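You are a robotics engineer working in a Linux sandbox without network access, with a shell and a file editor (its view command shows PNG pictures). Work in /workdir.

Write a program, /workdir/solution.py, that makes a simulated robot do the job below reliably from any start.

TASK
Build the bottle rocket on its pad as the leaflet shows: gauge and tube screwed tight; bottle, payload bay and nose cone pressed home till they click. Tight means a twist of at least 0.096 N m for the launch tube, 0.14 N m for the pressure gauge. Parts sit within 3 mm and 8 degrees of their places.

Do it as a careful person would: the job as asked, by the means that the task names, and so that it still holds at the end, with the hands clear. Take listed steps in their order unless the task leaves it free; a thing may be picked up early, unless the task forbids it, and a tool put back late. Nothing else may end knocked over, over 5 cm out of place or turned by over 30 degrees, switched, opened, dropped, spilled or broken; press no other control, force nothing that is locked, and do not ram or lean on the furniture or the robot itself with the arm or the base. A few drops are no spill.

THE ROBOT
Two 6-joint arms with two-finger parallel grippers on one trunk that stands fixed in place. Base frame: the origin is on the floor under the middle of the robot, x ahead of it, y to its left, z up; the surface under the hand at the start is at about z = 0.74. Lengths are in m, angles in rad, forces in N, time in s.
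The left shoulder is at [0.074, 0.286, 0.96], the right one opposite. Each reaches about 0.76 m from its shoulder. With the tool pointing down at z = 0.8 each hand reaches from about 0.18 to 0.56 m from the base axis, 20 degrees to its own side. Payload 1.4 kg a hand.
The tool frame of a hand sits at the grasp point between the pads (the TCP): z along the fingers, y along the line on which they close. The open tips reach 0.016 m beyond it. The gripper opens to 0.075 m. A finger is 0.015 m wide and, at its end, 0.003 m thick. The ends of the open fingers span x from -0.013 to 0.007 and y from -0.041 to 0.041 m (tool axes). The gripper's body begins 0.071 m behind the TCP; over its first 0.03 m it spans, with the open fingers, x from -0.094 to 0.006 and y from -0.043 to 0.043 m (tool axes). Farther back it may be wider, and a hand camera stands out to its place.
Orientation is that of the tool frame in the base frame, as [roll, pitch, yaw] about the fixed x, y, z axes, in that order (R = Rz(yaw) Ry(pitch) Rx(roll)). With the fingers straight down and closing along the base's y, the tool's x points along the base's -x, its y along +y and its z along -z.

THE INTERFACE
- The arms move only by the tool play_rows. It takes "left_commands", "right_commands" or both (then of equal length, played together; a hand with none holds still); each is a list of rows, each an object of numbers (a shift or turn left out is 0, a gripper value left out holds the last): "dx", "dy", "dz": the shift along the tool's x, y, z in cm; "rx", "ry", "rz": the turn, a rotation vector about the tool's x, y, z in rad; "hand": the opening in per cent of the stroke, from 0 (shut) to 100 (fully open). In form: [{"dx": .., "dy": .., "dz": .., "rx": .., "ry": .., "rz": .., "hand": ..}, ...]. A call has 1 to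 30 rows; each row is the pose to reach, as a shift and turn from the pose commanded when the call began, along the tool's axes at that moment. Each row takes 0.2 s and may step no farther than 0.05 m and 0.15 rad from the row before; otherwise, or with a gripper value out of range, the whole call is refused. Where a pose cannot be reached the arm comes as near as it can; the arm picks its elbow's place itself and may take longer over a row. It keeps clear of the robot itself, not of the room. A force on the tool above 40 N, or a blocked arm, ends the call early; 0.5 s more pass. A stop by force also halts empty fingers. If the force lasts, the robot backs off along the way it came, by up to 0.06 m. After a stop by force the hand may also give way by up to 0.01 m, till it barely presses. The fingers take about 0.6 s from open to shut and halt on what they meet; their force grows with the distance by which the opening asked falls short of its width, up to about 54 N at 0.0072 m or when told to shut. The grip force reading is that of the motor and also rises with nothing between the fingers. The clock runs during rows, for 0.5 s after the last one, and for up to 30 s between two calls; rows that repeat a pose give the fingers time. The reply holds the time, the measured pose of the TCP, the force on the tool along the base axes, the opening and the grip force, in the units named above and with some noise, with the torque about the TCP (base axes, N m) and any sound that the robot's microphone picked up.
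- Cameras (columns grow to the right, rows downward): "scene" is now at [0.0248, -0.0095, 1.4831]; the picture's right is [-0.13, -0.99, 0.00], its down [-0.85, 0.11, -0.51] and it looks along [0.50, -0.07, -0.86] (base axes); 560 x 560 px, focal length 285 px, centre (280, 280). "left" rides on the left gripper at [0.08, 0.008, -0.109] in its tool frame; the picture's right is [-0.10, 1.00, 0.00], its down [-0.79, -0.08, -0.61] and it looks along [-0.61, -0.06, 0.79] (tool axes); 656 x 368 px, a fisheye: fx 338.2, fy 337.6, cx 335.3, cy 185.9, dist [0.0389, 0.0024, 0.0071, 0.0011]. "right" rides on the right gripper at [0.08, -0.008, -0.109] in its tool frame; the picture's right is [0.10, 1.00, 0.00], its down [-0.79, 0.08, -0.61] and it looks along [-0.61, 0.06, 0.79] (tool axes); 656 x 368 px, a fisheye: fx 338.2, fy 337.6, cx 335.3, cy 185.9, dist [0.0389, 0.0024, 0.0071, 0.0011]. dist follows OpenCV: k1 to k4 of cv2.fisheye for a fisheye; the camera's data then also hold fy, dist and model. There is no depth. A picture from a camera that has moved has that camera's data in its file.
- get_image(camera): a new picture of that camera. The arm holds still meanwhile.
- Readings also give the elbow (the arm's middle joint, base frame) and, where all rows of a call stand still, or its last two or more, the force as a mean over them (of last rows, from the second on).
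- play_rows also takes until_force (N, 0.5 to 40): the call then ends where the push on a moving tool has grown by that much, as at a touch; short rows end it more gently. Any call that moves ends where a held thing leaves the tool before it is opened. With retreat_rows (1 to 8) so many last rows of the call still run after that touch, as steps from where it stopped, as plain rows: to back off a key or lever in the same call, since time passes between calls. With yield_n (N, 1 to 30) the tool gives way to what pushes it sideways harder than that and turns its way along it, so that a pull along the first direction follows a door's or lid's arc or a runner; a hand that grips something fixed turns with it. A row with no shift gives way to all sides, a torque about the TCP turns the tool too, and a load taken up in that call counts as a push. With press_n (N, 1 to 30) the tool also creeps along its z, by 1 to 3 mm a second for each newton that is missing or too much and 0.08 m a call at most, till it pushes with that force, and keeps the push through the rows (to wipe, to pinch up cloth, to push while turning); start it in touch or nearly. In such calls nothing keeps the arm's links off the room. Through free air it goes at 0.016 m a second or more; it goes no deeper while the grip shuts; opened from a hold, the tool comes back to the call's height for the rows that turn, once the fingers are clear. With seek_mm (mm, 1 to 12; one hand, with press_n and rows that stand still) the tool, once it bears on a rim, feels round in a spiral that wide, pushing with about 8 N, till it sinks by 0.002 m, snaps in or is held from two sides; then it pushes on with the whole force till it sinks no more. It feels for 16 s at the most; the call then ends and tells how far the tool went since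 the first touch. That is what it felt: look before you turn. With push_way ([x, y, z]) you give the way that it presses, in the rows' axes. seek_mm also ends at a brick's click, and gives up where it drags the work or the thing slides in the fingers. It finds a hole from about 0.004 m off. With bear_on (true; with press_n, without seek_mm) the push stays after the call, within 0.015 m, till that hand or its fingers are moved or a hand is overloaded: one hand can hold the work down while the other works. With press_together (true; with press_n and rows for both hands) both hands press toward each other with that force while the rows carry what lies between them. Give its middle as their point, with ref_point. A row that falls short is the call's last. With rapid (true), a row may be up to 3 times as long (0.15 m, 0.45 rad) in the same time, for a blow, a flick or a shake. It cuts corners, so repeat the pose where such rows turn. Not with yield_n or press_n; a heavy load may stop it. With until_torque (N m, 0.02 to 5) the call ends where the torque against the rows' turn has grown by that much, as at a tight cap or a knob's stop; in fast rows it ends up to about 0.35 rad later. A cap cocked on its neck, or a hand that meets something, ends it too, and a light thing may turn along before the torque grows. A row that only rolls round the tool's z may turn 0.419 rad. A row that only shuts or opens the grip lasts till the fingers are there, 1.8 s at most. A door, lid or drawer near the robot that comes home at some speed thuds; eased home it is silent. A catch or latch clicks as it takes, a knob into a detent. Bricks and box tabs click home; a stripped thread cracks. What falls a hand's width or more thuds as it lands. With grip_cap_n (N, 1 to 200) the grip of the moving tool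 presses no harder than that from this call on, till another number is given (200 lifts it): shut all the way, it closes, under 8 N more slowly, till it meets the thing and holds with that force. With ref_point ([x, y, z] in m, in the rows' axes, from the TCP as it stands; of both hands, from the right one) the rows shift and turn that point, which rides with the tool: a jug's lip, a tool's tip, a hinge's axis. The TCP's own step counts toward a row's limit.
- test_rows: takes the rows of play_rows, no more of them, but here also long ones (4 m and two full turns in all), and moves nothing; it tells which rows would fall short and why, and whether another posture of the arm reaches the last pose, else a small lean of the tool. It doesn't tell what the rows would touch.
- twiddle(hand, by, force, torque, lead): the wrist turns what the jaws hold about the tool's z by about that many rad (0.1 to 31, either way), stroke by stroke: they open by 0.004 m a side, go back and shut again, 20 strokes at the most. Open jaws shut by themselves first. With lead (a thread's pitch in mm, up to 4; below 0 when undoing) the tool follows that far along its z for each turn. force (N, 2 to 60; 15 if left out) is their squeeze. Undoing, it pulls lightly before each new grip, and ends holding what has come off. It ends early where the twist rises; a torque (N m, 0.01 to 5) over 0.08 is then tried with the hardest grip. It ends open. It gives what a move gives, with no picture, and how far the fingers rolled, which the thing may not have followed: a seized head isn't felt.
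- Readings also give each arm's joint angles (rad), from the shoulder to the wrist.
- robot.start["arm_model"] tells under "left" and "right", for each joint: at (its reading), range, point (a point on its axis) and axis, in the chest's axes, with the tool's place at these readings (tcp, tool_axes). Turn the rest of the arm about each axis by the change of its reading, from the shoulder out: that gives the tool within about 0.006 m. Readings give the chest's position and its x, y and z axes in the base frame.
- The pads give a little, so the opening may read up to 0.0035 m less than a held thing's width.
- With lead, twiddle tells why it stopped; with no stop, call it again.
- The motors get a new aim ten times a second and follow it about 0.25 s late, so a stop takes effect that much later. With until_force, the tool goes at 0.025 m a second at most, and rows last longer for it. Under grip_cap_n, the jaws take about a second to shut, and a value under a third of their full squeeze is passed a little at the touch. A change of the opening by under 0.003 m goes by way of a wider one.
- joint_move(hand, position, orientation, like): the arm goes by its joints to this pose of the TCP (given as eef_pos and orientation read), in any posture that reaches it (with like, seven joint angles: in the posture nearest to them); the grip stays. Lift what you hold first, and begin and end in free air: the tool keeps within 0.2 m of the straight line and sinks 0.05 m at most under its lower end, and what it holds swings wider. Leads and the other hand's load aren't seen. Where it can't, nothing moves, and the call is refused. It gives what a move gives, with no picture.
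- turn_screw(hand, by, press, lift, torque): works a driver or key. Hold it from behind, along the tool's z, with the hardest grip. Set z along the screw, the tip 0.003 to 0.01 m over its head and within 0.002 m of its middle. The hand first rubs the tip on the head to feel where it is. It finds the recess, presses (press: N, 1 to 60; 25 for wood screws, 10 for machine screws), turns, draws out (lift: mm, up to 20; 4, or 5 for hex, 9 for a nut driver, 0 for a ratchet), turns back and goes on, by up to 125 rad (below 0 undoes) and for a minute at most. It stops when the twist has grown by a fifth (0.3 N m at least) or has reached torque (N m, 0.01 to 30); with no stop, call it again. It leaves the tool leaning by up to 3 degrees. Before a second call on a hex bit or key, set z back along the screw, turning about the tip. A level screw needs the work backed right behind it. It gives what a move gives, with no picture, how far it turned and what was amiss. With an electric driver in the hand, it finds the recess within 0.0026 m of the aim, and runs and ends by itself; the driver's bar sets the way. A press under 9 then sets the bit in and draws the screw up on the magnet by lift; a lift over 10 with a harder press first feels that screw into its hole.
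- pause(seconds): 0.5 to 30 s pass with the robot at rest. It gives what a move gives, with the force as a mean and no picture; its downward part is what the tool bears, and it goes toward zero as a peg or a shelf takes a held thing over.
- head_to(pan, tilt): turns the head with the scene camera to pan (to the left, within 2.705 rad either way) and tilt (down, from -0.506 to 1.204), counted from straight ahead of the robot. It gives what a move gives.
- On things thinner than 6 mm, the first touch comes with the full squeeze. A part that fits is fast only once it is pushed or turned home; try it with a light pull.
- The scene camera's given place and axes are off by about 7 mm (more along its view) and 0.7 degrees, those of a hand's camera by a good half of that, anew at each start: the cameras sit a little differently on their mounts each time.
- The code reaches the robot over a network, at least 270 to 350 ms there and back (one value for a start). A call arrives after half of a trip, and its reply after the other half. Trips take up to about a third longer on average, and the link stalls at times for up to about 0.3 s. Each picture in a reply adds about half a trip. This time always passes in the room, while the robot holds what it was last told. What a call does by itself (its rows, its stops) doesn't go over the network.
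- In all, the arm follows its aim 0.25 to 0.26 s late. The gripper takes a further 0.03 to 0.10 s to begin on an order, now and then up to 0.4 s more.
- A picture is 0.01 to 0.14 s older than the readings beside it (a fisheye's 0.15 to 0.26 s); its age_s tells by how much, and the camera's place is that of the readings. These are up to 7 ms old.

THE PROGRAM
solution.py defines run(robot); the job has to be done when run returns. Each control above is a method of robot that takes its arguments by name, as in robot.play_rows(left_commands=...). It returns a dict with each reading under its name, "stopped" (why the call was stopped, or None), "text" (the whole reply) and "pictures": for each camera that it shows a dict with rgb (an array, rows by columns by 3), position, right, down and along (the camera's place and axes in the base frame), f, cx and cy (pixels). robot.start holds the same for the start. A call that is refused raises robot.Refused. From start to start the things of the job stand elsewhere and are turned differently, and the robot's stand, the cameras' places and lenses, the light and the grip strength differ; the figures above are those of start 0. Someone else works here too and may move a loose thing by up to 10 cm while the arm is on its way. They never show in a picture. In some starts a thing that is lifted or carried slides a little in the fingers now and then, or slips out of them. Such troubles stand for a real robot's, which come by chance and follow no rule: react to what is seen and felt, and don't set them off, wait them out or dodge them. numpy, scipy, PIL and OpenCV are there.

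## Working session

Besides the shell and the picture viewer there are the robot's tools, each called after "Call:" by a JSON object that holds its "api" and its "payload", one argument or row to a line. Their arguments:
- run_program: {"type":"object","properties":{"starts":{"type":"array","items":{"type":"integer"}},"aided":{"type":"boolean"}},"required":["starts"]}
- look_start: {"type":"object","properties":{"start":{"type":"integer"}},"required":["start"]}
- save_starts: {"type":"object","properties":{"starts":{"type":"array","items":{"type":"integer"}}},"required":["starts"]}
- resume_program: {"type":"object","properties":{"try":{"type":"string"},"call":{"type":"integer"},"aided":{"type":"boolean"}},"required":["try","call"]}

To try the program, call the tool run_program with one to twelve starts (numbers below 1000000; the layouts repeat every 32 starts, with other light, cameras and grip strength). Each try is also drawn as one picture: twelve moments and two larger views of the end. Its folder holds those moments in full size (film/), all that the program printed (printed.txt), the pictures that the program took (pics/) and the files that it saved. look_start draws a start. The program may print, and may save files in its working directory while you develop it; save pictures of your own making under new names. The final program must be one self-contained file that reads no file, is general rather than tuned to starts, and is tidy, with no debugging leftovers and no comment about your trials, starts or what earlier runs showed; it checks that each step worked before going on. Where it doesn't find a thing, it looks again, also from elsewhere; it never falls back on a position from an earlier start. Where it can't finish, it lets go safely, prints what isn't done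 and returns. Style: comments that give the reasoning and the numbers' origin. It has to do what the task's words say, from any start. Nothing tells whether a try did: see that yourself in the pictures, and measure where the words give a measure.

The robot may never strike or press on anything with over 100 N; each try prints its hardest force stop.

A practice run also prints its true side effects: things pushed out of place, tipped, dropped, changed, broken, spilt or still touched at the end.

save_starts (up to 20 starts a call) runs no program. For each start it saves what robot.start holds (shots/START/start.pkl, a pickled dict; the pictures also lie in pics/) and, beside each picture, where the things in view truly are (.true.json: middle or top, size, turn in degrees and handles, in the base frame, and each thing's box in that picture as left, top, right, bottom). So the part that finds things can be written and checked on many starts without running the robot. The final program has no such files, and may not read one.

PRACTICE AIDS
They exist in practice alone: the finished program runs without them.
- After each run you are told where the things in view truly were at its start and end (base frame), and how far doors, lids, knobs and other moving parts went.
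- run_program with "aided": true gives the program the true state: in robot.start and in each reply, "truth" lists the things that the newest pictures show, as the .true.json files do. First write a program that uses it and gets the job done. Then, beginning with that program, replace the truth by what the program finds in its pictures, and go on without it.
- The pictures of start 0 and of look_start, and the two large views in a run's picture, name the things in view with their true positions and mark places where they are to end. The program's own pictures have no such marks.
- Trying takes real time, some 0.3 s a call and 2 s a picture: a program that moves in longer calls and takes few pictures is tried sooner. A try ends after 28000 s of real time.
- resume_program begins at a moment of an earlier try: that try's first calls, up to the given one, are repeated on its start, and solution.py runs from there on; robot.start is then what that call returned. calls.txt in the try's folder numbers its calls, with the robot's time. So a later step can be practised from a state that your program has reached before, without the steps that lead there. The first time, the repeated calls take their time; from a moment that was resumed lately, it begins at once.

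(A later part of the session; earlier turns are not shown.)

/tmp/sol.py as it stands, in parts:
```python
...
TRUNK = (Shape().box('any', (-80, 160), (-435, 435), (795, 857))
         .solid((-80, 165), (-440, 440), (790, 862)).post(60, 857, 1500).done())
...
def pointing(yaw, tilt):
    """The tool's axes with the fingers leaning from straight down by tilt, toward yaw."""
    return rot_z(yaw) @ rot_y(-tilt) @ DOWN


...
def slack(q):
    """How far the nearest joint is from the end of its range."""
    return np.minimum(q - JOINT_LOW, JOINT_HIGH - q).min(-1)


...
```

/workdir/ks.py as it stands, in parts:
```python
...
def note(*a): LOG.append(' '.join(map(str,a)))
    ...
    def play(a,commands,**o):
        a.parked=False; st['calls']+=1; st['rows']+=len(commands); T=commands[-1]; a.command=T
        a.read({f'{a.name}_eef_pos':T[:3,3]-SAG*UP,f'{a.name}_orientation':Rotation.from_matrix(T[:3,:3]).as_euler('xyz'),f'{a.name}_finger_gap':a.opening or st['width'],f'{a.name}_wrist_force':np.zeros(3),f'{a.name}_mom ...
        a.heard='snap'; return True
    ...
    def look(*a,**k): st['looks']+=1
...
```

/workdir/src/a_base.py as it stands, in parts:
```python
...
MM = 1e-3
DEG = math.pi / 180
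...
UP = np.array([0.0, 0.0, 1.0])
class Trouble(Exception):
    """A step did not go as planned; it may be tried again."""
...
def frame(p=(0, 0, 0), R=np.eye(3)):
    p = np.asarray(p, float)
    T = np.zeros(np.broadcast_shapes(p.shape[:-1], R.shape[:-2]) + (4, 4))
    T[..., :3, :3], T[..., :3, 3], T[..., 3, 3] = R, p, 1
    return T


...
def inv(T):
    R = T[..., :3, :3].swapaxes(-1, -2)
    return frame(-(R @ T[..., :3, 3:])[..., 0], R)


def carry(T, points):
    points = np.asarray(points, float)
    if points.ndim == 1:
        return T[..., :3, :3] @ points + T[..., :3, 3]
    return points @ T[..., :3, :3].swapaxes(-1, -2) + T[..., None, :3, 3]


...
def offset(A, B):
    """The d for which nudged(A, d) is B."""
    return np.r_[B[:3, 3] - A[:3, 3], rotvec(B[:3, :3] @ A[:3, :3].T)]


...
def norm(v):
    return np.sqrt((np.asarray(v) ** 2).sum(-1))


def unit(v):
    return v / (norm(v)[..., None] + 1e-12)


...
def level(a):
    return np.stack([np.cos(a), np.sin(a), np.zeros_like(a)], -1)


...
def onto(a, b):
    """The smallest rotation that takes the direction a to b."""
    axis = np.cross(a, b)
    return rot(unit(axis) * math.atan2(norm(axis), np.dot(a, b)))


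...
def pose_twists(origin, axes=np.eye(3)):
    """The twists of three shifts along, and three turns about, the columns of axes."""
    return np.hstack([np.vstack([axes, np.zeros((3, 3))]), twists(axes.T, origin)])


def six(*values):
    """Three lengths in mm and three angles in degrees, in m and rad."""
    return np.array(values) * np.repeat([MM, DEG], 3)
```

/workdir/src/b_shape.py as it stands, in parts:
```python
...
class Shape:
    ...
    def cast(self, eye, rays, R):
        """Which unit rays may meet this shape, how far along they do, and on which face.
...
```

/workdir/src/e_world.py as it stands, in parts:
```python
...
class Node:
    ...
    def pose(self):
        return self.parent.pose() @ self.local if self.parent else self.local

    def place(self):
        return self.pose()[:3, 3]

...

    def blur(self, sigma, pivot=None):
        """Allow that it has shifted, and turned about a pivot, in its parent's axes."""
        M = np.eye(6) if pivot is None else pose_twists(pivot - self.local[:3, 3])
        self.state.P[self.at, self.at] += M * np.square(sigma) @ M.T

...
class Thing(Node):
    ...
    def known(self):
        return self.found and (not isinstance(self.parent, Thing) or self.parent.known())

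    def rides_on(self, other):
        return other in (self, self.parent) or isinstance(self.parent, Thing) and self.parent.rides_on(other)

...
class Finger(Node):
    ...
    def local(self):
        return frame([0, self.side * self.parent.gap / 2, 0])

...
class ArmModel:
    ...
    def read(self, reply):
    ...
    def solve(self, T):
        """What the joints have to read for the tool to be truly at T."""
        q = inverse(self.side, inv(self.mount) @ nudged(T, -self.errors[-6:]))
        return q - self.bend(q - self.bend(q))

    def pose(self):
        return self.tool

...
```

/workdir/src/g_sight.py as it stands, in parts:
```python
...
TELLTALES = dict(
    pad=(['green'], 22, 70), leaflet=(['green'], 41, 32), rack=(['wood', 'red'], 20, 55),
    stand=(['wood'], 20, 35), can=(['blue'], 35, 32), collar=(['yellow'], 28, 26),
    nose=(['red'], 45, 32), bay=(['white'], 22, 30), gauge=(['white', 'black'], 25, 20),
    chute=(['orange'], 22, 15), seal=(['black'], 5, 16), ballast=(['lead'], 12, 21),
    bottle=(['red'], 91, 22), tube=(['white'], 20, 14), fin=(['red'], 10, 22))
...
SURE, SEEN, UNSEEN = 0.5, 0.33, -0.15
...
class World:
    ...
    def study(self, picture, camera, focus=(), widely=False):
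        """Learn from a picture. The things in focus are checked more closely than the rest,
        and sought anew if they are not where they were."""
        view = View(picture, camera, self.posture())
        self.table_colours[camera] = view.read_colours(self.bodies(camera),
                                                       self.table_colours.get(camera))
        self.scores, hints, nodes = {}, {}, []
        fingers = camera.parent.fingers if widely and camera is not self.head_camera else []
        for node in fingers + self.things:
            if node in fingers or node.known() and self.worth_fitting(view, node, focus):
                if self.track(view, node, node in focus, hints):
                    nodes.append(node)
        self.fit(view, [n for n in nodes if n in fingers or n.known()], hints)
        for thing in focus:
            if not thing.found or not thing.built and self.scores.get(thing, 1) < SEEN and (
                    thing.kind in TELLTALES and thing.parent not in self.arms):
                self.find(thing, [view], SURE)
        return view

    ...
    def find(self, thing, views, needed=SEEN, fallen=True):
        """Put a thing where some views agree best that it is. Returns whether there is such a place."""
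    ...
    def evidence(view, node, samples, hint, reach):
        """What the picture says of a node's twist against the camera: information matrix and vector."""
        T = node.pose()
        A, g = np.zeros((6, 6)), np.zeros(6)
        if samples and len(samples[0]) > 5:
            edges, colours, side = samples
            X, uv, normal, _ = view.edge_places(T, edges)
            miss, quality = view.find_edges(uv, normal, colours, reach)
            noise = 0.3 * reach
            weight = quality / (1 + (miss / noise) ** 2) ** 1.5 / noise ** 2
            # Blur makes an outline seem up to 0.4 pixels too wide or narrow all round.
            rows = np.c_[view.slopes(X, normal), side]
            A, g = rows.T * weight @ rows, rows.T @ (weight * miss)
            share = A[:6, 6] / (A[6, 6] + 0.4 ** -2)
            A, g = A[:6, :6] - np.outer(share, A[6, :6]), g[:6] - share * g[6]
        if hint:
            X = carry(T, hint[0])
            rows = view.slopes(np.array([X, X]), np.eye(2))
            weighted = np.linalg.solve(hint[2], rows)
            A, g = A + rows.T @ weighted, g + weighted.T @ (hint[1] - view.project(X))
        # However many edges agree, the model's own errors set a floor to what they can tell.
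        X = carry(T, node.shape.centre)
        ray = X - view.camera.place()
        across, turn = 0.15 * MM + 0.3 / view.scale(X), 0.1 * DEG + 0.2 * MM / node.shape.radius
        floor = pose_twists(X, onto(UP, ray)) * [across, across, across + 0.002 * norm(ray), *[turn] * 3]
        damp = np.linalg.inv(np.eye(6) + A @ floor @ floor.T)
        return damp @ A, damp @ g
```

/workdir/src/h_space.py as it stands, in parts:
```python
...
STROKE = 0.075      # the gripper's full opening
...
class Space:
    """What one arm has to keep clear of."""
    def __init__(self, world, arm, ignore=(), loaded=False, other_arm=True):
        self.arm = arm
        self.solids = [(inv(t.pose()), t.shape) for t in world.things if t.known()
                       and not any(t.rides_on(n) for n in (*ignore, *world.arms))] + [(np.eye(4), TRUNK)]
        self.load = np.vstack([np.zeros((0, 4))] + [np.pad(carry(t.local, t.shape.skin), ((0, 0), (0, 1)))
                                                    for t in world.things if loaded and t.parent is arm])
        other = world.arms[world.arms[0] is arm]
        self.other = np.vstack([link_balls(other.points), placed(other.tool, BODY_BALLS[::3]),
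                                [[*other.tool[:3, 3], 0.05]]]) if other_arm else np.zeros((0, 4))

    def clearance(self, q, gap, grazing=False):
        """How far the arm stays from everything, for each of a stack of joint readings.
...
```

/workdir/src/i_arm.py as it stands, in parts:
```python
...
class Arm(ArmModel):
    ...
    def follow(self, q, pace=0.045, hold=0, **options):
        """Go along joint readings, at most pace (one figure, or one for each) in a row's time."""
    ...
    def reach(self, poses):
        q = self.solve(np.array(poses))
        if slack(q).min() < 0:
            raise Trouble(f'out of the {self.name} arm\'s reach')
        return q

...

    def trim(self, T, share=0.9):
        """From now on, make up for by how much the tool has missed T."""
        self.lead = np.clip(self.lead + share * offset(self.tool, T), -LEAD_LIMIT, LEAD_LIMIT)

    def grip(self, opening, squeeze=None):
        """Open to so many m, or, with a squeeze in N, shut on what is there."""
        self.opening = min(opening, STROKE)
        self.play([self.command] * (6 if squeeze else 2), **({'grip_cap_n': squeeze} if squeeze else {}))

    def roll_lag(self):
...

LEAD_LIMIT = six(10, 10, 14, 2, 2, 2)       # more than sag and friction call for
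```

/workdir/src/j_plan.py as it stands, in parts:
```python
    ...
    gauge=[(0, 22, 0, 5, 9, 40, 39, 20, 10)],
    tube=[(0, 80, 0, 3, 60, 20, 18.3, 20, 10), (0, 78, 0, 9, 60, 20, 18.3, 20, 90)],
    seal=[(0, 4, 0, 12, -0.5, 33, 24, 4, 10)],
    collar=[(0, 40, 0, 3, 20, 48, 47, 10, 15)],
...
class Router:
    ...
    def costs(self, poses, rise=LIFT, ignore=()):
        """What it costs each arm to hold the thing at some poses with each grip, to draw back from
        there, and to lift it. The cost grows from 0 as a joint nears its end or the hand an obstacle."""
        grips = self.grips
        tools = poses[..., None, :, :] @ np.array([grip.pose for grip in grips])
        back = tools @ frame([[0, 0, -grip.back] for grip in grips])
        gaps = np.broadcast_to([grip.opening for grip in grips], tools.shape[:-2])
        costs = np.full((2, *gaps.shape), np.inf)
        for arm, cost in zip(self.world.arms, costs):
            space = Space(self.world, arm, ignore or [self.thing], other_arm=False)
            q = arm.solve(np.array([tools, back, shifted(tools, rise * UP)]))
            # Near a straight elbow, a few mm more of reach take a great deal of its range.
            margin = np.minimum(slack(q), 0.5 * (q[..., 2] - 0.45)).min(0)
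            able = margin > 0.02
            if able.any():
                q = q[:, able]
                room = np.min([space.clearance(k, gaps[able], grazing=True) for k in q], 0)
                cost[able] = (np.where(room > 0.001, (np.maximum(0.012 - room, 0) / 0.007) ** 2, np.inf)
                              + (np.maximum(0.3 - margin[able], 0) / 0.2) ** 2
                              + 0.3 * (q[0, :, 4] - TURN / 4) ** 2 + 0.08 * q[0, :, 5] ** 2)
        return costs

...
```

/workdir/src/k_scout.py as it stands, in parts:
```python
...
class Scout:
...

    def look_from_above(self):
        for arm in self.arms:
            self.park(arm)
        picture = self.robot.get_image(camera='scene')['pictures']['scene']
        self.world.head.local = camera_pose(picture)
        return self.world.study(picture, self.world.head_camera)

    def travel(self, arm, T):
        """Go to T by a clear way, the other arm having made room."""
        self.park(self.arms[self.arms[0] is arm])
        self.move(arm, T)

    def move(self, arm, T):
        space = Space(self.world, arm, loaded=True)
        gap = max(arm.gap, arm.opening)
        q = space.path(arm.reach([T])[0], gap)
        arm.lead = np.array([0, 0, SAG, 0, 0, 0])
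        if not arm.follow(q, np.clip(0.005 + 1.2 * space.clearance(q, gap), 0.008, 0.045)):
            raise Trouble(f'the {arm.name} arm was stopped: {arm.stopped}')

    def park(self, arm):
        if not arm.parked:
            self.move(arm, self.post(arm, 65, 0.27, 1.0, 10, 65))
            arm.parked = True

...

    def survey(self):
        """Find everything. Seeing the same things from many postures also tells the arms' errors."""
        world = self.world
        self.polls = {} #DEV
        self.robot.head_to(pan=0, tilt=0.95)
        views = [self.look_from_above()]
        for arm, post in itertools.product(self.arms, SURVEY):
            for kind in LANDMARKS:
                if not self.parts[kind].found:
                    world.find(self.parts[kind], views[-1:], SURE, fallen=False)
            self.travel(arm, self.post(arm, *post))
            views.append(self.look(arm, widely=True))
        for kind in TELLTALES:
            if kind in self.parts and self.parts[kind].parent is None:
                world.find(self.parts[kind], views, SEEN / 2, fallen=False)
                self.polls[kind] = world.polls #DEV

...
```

```bash
cd /workdir && sed -n 1,28p src/a_base.py; sed -n 70,134p src/a_base.py; cat train.py | head -70; grep -n "def " src/f_view.py src/b_shape.py
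```

```text
import dataclasses
import functools
import itertools
import math
import operator
from dataclasses import dataclass

import cv2
import numpy as np
from scipy.sparse.csgraph import dijkstra
from scipy.spatial import ConvexHull
from scipy.spatial.transform import Rotation

MM = 1e-3
DEG = math.pi / 180
TURN = 2 * math.pi
TABLE = 0.74
UP = np.array([0.0, 0.0, 1.0])


class Trouble(Exception):
    """A step did not go as planned; it may be tried again."""


# ---------------------------------------------------------------------------
# Rigid motions, as 4 x 4 matrices (most helpers take stacks of them too)
# ---------------------------------------------------------------------------

    return points @ T[..., :3, :3].swapaxes(-1, -2) + T[..., None, :3, 3]


def nudged(T, d):
    """T shifted by d[:3] and turned about its own origin by d[3:], both in the outer axes."""
    return frame(T[..., :3, 3] + d[:3], rot(d[3:]) @ T[..., :3, :3])


def offset(A, B):
    """The d for which nudged(A, d) is B."""
    return np.r_[B[:3, 3] - A[:3, 3], rotvec(B[:3, :3] @ A[:3, :3].T)]


def shifted(T, d):
    return frame(T[..., :3, 3] + d, T[..., :3, :3])


def swung(T, centre, R):
    """T turned by R about a point."""
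    return frame(centre - R @ centre, R) @ T


def norm(v):
    return np.sqrt((np.asarray(v) ** 2).sum(-1))


def unit(v):
    return v / (norm(v)[..., None] + 1e-12)


def wrap(a, period=TURN):
    return (a + period / 2) % period - period / 2


def heading(v):
    return np.arctan2(v[..., 1], v[..., 0])


def level(a):
    return np.stack([np.cos(a), np.sin(a), np.zeros_like(a)], -1)


def lean(T):
    return math.acos(np.clip(T[2, 2], -1, 1))


def onto(a, b):
    """The smallest rotation that takes the direction a to b."""
    axis = np.cross(a, b)
    return rot(unit(axis) * math.atan2(norm(axis), np.dot(a, b)))


def twists(axes, points):
    """Columns (shift of the world's origin, turn) of unit turns about the given lines."""
    return np.hstack([np.cross(points, axes), axes]).T


def pose_twists(origin, axes=np.eye(3)):
    """The twists of three shifts along, and three turns about, the columns of axes."""
    return np.hstack([np.vstack([axes, np.zeros((3, 3))]), twists(axes.T, origin)])


def six(*values):
    """Three lengths in mm and three angles in degrees, in m and rad."""
    return np.array(values) * np.repeat([MM, DEG], 3)
exec(open('/workdir/off.py').read())
from scipy.spatial import Delaunay
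rng=np.random.default_rng(0); S={c:[] for c in COLOURS[:ANY]}
def collect(w,v,k=60):
    B=w.bodies(v.camera); f,_=v.figures(B,w.table_colours[v.camera]); st=1 if v.camera is w.head_camera else 2
    uv=grid((0,0),v.size//st,st)
    if st==1: uv=uv[140:400,60:500]
    d,who,_,c=v.cast(B,uv); f=f[uv[...,1],uv[...,0]]
    good=np.array([b[2] is not None and w.scores.get(b[2],w.scores.get(b[2].parent,0))>.25 for b in B]+[True])[who]
    hull=Delaunay([t.place()[:2] for t in w.things if t.known() and t.kind!='leaflet'])
    good&=(who>=0)|(hull.find_simplex(v.on_plane(uv,TABLE)[...,:2])>=0)
    for i,n in enumerate(COLOURS[:ANY]):
        m=cv2.erode(np.uint8((c==i)&good),np.ones((3,3)) if n not in('brass','black','grey') else np.ones((2,2)))>0; x=f[m]
        kk=k*(5 if n=='table' else 1)
        if len(x): S[n].append(x[rng.permutation(len(x))[:kk]])
os.makedirs('colours',exist_ok=True)
def one(d):
    global S
    S={c:[] for c in COLOURS[:ANY]}
    j=rerun(d); w=j.world; E=errors(w,int(d.split('start')[1])); m=np.median([e for e in E.values() if e is not None],0)
    for v in w.revisit(j.views):
        w.scores={w.parts[k]:1 for k,e in E.items() if e is not None and norm(e-m)<12 and k!='bottle'}; w.scores.update({f:1 for a in w.arms for f in a.fingers if a.camera is v.camera})
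        collect(w,v,40)
    pickle.dump(S,open('colours/'+os.path.basename(d)+'.pkl','wb'))
from multiprocessing import Pool
with Pool(2) as P: P.map(one,[d for p in sys.argv[1:] for d in sorted(glob.glob(f'/workdir/runs/{p}*'))])
S={c:[] for c in COLOURS[:ANY]}
for f in glob.glob('colours/*.pkl'):
    for n,x in pickle.load(open(f,'rb')).items(): S[n]+=x
pickle.dump(S,open('/tmp/S.pkl','wb'))
src/f_view.py:13:def shade_weights():
src/f_view.py:26:def cast(bodies, eye, rays):
src/f_view.py:38:def grid(low, counts, step):
src/f_view.py:48:    def __init__(self, picture, camera, posture):
src/f_view.py:57:    def project(self, X):
src/f_view.py:65:    def rays(self, uv):
src/f_view.py:73:    def cast(self, bodies, uv):
src/f_view.py:77:    def on_plane(self, uv, z):
src/f_view.py:82:    def shows(self, uv, margin=0):
src/f_view.py:85:    def scale(self, X):
src/f_view.py:89:    def slopes(self, X, ways):
src/f_view.py:95:    def figures(self, bodies, last):
src/f_view.py:109:    def read_colours(self, bodies, last):
src/f_view.py:123:    def like(self, colour, uv):
src/f_view.py:127:    def match(self, group, others, reach, detail=26):
src/f_view.py:151:        def slide(values, mask):
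src/f_view.py:171:    def outlines(self, nodes, bodies):
src/f_view.py:204:    def edge_places(self, T, edges):
src/f_view.py:210:    def find_edges(self, uv, normal, colours, reach):
src/f_view.py:221:        def at(values, pixels):
src/b_shape.py:10:    def __init__(self):
src/b_shape.py:18:    def _face(self, colour):
src/b_shape.py:22:    def turned(self, colour, profile, at=(0, 0), soft=()):
src/b_shape.py:44:    def block(self, colour, corners, place=None, edges=True):
src/b_shape.py:70:    def box(self, colour, xs, ys, zs, **more):
src/b_shape.py:73:    def solid(self, xs, ys, zs, r=0):
src/b_shape.py:79:    def post(self, r, z0, z1):
src/b_shape.py:82:    def done(self):
src/b_shape.py:99:    def distance(self, points):
src/b_shape.py:108:    def edges(self, eye):
src/b_shape.py:127:    def cast(self, eye, rays, R):
```

```bash
cd /workdir && cp -r src /tmp/src_027 && python3 - <<'EOF'
import re
def sub(fn,a,b,n=1):
    s=open('src/'+fn).read(); assert s.count(a)>=1,(fn,a); open('src/'+fn,'w').write(s.replace(a,b) if n==0 else s.replace(a,b,n))
sub('i_arm.py','''    def trim(self, T, share=0.9):
        """From now on, make up for by how much the tool has missed T."""
        self.lead = np.clip(self.lead + share * offset(self.tool, T), -LEAD_LIMIT, LEAD_LIMIT)

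    def grip(self, opening, squeeze=None):
        """Open to so many m, or, with a squeeze in N, shut on what is there."""
        self.opening = min(opening, STROKE)
        self.play([self.command] * (6 if squeeze else 2), **({'grip_cap_n': squeeze} if squeeze else {}))
''','''    def trim(self, T, share=0.9, point=None):
        """From now on, make up for a share of the tool's miss of T, as it shows at some point."""
        miss = offset(self.tool, T)
        lever = np.zeros(3) if point is None else point - self.tool[:3, 3]
        miss[:3] += np.cross(miss[3:], lever)
        miss *= share
        miss[:3] -= np.cross(miss[3:], lever)
        self.lead = np.clip(self.lead + miss, -LEAD_LIMIT, LEAD_LIMIT)

    def press(self, T, point, force):
        """With the tool at T, bear down on a point with so many N.

        Each joint is sent as far beyond as its share of the load calls for. A command that merely
        lay lower would also push outward, and cock the part."""
        torques = np.cross(self.axes, point - self.points) @ (-force * UP)
        if not self.follow(self.reach([T]) + torques / STIFFNESS, 0.008, hold=1):
            raise Trouble(f'the {self.name} arm was stopped: {self.stopped}')

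    def grip(self, opening, squeeze=None):
        """Bring the fingers to an opening, pressing with no more than a squeeze in N on the way."""
        self.opening = min(opening, STROKE)
        self.play([self.command] * (6 if squeeze else 2), **({'grip_cap_n': squeeze} if squeeze else {}))
''')
sub('i_arm.py','''LEAD_LIMIT = six(10, 10, 14, 2, 2, 2)       # more than sag and friction call for''','''LEAD_LIMIT = six(10, 10, 14, 2, 2, 2)       # more than sag and friction call for
STIFFNESS = np.array([120, 120, 120, 45, 11, 11])   # of the joints, in N m for each rad of lag''')
sub('e_world.py','''    def blur(self, sigma, pivot=None):
        """Allow that it has shifted, and turned about a pivot, in its parent's axes."""
        M = np.eye(6) if pivot is None else pose_twists(pivot - self.local[:3, 3])
''','''    def blur(self, sigma, pivot=None, axes=np.eye(3)):
        """Allow that it has shifted, and turned about a pivot; all is given in its parent's frame."""
        M = pose_twists(np.zeros(3) if pivot is None else pivot - self.local[:3, 3], axes)
''')
sub('g_sight.py','''            if not thing.found or not thing.built and self.scores.get(thing, 1) < SEEN and (
                    thing.kind in TELLTALES and thing.parent not in self.arms):
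                self.find(thing, [view], SURE)''','''            if thing.parent is None and not (thing.found and self.scores.get(thing, 1) > SEEN):
                self.find(thing, [view], SURE)''')
sub('g_sight.py','''        floor = pose_twists(X, onto(UP, ray)) * [across, across, across + 0.002 * norm(ray), *[turn] * 3]''','''        along = across + norm(ray) * (0.002 + 0.25 * MM / node.shape.radius)
        floor = pose_twists(X, onto(UP, ray)) * [across, across, along, *[turn] * 3]''')
sub('h_space.py','''        self.solids = [(inv(t.pose()), t.shape) for t in world.things if t.known()
                       and not any(t.rides_on(n) for n in (*ignore, *world.arms))] + [(np.eye(4), TRUNK)]''','''        self.solids = [(inv(t.pose()), t.shape) for t in world.things if t.known()
                       and not any(t.rides_on(n) for n in (*ignore, arm))] + [(np.eye(4), TRUNK)]''')
sub('j_plan.py','''    tube=[(0, 80, 0, 3, 60, 20, 18.3, 20, 10), (0, 78, 0, 9, 60, 20, 18.3, 20, 90)],
    seal=[(0, 4, 0, 12, -0.5, 33, 24, 4, 10)],''','''    tube=[(0, 80, 0, 3, 60, 20, 18, 45, 10), (0, 78, 0, 9, 60, 20, 18, 45, 90)],
    seal=[(0, 4, 0, 12, -0.5, 33, 31, 0, 10)],''')
sub('j_plan.py','''            space = Space(self.world, arm, ignore or [self.thing], other_arm=False)''','''            space = Space(self.world, arm, [self.thing, *ignore], other_arm=False)''')
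sub('k_scout.py','''    def look_from_above(self):''','''    def look_closely(self, *focus):
        """Look with each hand that is out over the table."""
        scores = {}
        for arm in self.arms:
            if not arm.parked:
                self.look(arm, *focus)
                scores.update({t: max(s, scores.get(t, -1)) for t, s in self.world.scores.items()})
        self.world.scores = scores

    def other(self, arm):
        return self.arms[self.arms[0] is arm]

    def look_from_above(self):''')
sub('k_scout.py','self.park(self.arms[self.arms[0] is arm])','self.park(self.other(arm))')
sub('k_scout.py','''    def survey(self):''','''    def lend_an_eye(self, arm, thing, moves):
        """Bring the other hand's camera to where it sees a held thing's foot across the view of
        the holding hand, which tells depth poorly. It leaves room for some moves of that hand."""
        helper, foot = self.other(arm), thing.place()
        way, far, dip, aside, tilt = np.array(list(itertools.product(
            np.arange(0, 360, 15) * DEG, (0.2, 0.25, 0.3, 0.36), np.array([15, 25, 35, 45]) * DEG,
            np.array([-35, 0, 35]) * DEG, np.array([10, 22, 34, 46]) * DEG))).T
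        rays = np.cos(dip)[:, None] * level(way) - np.sin(dip)[:, None] * UP
        tools = frame(foot - far[:, None] * rays, pointing(way + aside, tilt)) @ frame(-helper.camera.local[:3, 3])
        x, y, z = np.einsum('nij,ni->jn', (tools @ helper.camera.local)[:, :3, :3], rays)
        across, down = abs(np.arctan2(x, z)) / DEG, np.arctan2(y, z) / DEG
        # The fingers fill the middle of the picture's lower half.
        shown = (across < 38) & (down > -20) & (down < np.where(across > 26, 8, -9))
        q = helper.solve(tools)
        able = shown & (slack(q) > 0.15)
        rays, far, tools, q = rays[able], far[able], tools[able], q[able]
        if not len(q):
            return
        space = Space(self.world, helper)
        space.other = np.vstack([space.other + [*move, 0] for move in (np.zeros(3), *moves)])
        worth = norm(np.cross(rays, unit(foot - arm.camera.place()))) / (far + 0.1)
        bodies = [body for body in self.world.bodies(helper.camera, [thing]) if body[1] is not helper.tool]
        bodies = arm.bodies(helper.camera) + [(t.shape, t.pose(), t) for t in self.world.things
                                              if t.known() and t is not thing]
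        points, best = carry(thing.pose(), thing.shape.skin), []
        for i in np.argsort(-worth):
            if len(best) < 25 and space.clearance(q[i:i + 1], helper.gap)[0] > 0.025:
                eye = (tools[i] @ helper.camera.local)[:3, 3]
                hidden = cast(bodies, eye, unit(points - eye))[0] < norm(points - eye) - 0.003
                best.append((worth[i] * (1 - hidden.mean()), i))
        for worth, i in sorted(best)[:-4:-1]:
            with contextlib.suppress(Trouble):
                note(f'helper worth {worth:.1f} far {far[i]}') #DEV
                return self.move(helper, tools[i])

    def survey(self):''')
sub('k_scout.py','''        bodies = [body for body in self.world.bodies(helper.camera, [thing]) if body[1] is not helper.tool]
''','')
sub('a_base.py','import dataclasses\n','import contextlib\nimport dataclasses\n')
EOF
sed -n 24,37p src/f_view.py; sed -n 82,100p src/b_shape.py; cat ks.py
```

```text
def cast(bodies, eye, rays):
    """For each ray: the depth, the number of the body, the face and the colour that it meets."""
    depth = np.full(len(rays), 9.0)
    who, face, colour = np.full(len(rays), -1), np.zeros(len(rays), int), np.zeros(len(rays), int)
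    for i, (shape, T, _) in enumerate(bodies):
        hit, d, f = shape.cast((eye - T[:3, 3]) @ T[:3, :3], rays, T[:3, :3])
        nearer = d < depth[hit]
        hit, f = hit[nearer], f[nearer]
        depth[hit], who[hit], face[hit], colour[hit] = d[nearer], i, f, shape.paint[f]
    return depth, who, face, colour


    def done(self):
        self.paint = np.array(self.paint)
        self.cones = np.array(self.cones).reshape(-1, 7)
        self.marks = np.vstack(self.marks + [np.zeros((0, 6))])
        self.corners = np.vstack(self.corners)
        self.bulk = np.array(self.bulk).reshape(-1, 7)
        self.low, self.high = self.corners.min(0), self.corners.max(0)
        self.centre = (self.low + self.high) / 2
        self.radius = norm(self.corners - self.centre).max() * 1.03
        skin = [np.zeros((0, 3))]       # points all round the bulk
        for *middle, hx, hy, hz, r in self.bulk:
            rim = r * level(np.arange(10) * TURN / 10) if r else np.array(
                [(a * hx, b * hy, 0) for a in (-1, 0, 1) for b in (-1, 1)])
            skin += [rim + middle + z * UP for z in np.linspace(-hz, hz, 2 + int(hz / 0.015))]
        self.skin = np.vstack(skin)
        return self

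    def distance(self, points):
        """From each point to the bulk; below 0 inside it."""
# kinematic dry run of the job's logic on surveyed worlds
exec(open('/workdir/off.py').read())
LOG=[]
def note(*a): LOG.append(' '.join(map(str,a)))
def mark(j): pass
def one(i):
    LOG.clear(); j=Job(FakeRobot()); w=j.world; restore(w,pickle.load(open(f'/workdir/worlds/{i}.pkl','rb'))); st=dict(calls=0,rows=0,looks=0,turn={})
    for a in w.arms: a.correct(0); a.command=a.reading
    def play(a,commands,**o):
        a.parked=False; st['calls']+=1; st['rows']+=len(commands); T=commands[-1]; a.command=T
        a.read({f'{a.name}_eef_pos':T[:3,3]-SAG*UP,f'{a.name}_orientation':Rotation.from_matrix(T[:3,:3]).as_euler('xyz'),f'{a.name}_finger_gap':a.opening or st['width'],f'{a.name}_wrist_force':np.zeros(3),f'{a.name}_moment':np.zeros(3)})
        a.heard='snap'; return True
    Arm.play=play
    def shut(t,a,g,s): st['width']=g.width; Hands.shut(j,t,a,g,s)
    def look(*a,**k): st['looks']+=1
    def stroke(t,b,angle):
        if st['turn'].get(t,0)>dict(gauge=19,tube=13)[t.kind]: return 0,True
        went,_=Job.stroke(j,t,b,angle); st['turn'][t]=st['turn'].get(t,0)-went; st[t.kind]=st.get(t.kind,0)+1; return went,False
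    def confirm(t,b,l,*a,**k): t.local=spun(l,heading((inv(l)@t.local)[:3,0])); t.built=True
    j.shut=shut; j.look=look; j.survey=lambda:None; j.stroke=stroke; j.confirm=confirm; t0=time.time(); end='ok'
    try: j.work()
    except Exception as e:
        import traceback; end=repr(e) if isinstance(e,Trouble) else traceback.format_exc()[-330:]
    L=[l for l in LOG if l.startswith(('TROUBLE','turn can','===','leg') if V else ('TROUBLE','turn can')) or l.startswith('leg') and 'goal' not in l]
    L=[l for k,l in enumerate(L) if l not in L[max(k-1,0):k] or l.startswith('turn')]
    st.pop('turn'); st.pop('width',0)
    return f'{i} {end} {st} {time.time()-t0:.0f}s | '+'; '.join(L).replace('turn can','tc')
V='-v' in sys.argv
if __name__=='__main__':
    from multiprocessing import Pool
    ids=[int(a) for a in sys.argv[1:] if a!='-v'] or sorted(int(f[:-4]) for f in os.listdir('worlds'))
    with Pool(2) as P:
        for s in P.imap(one,ids): print(s[:900],flush=True)
```

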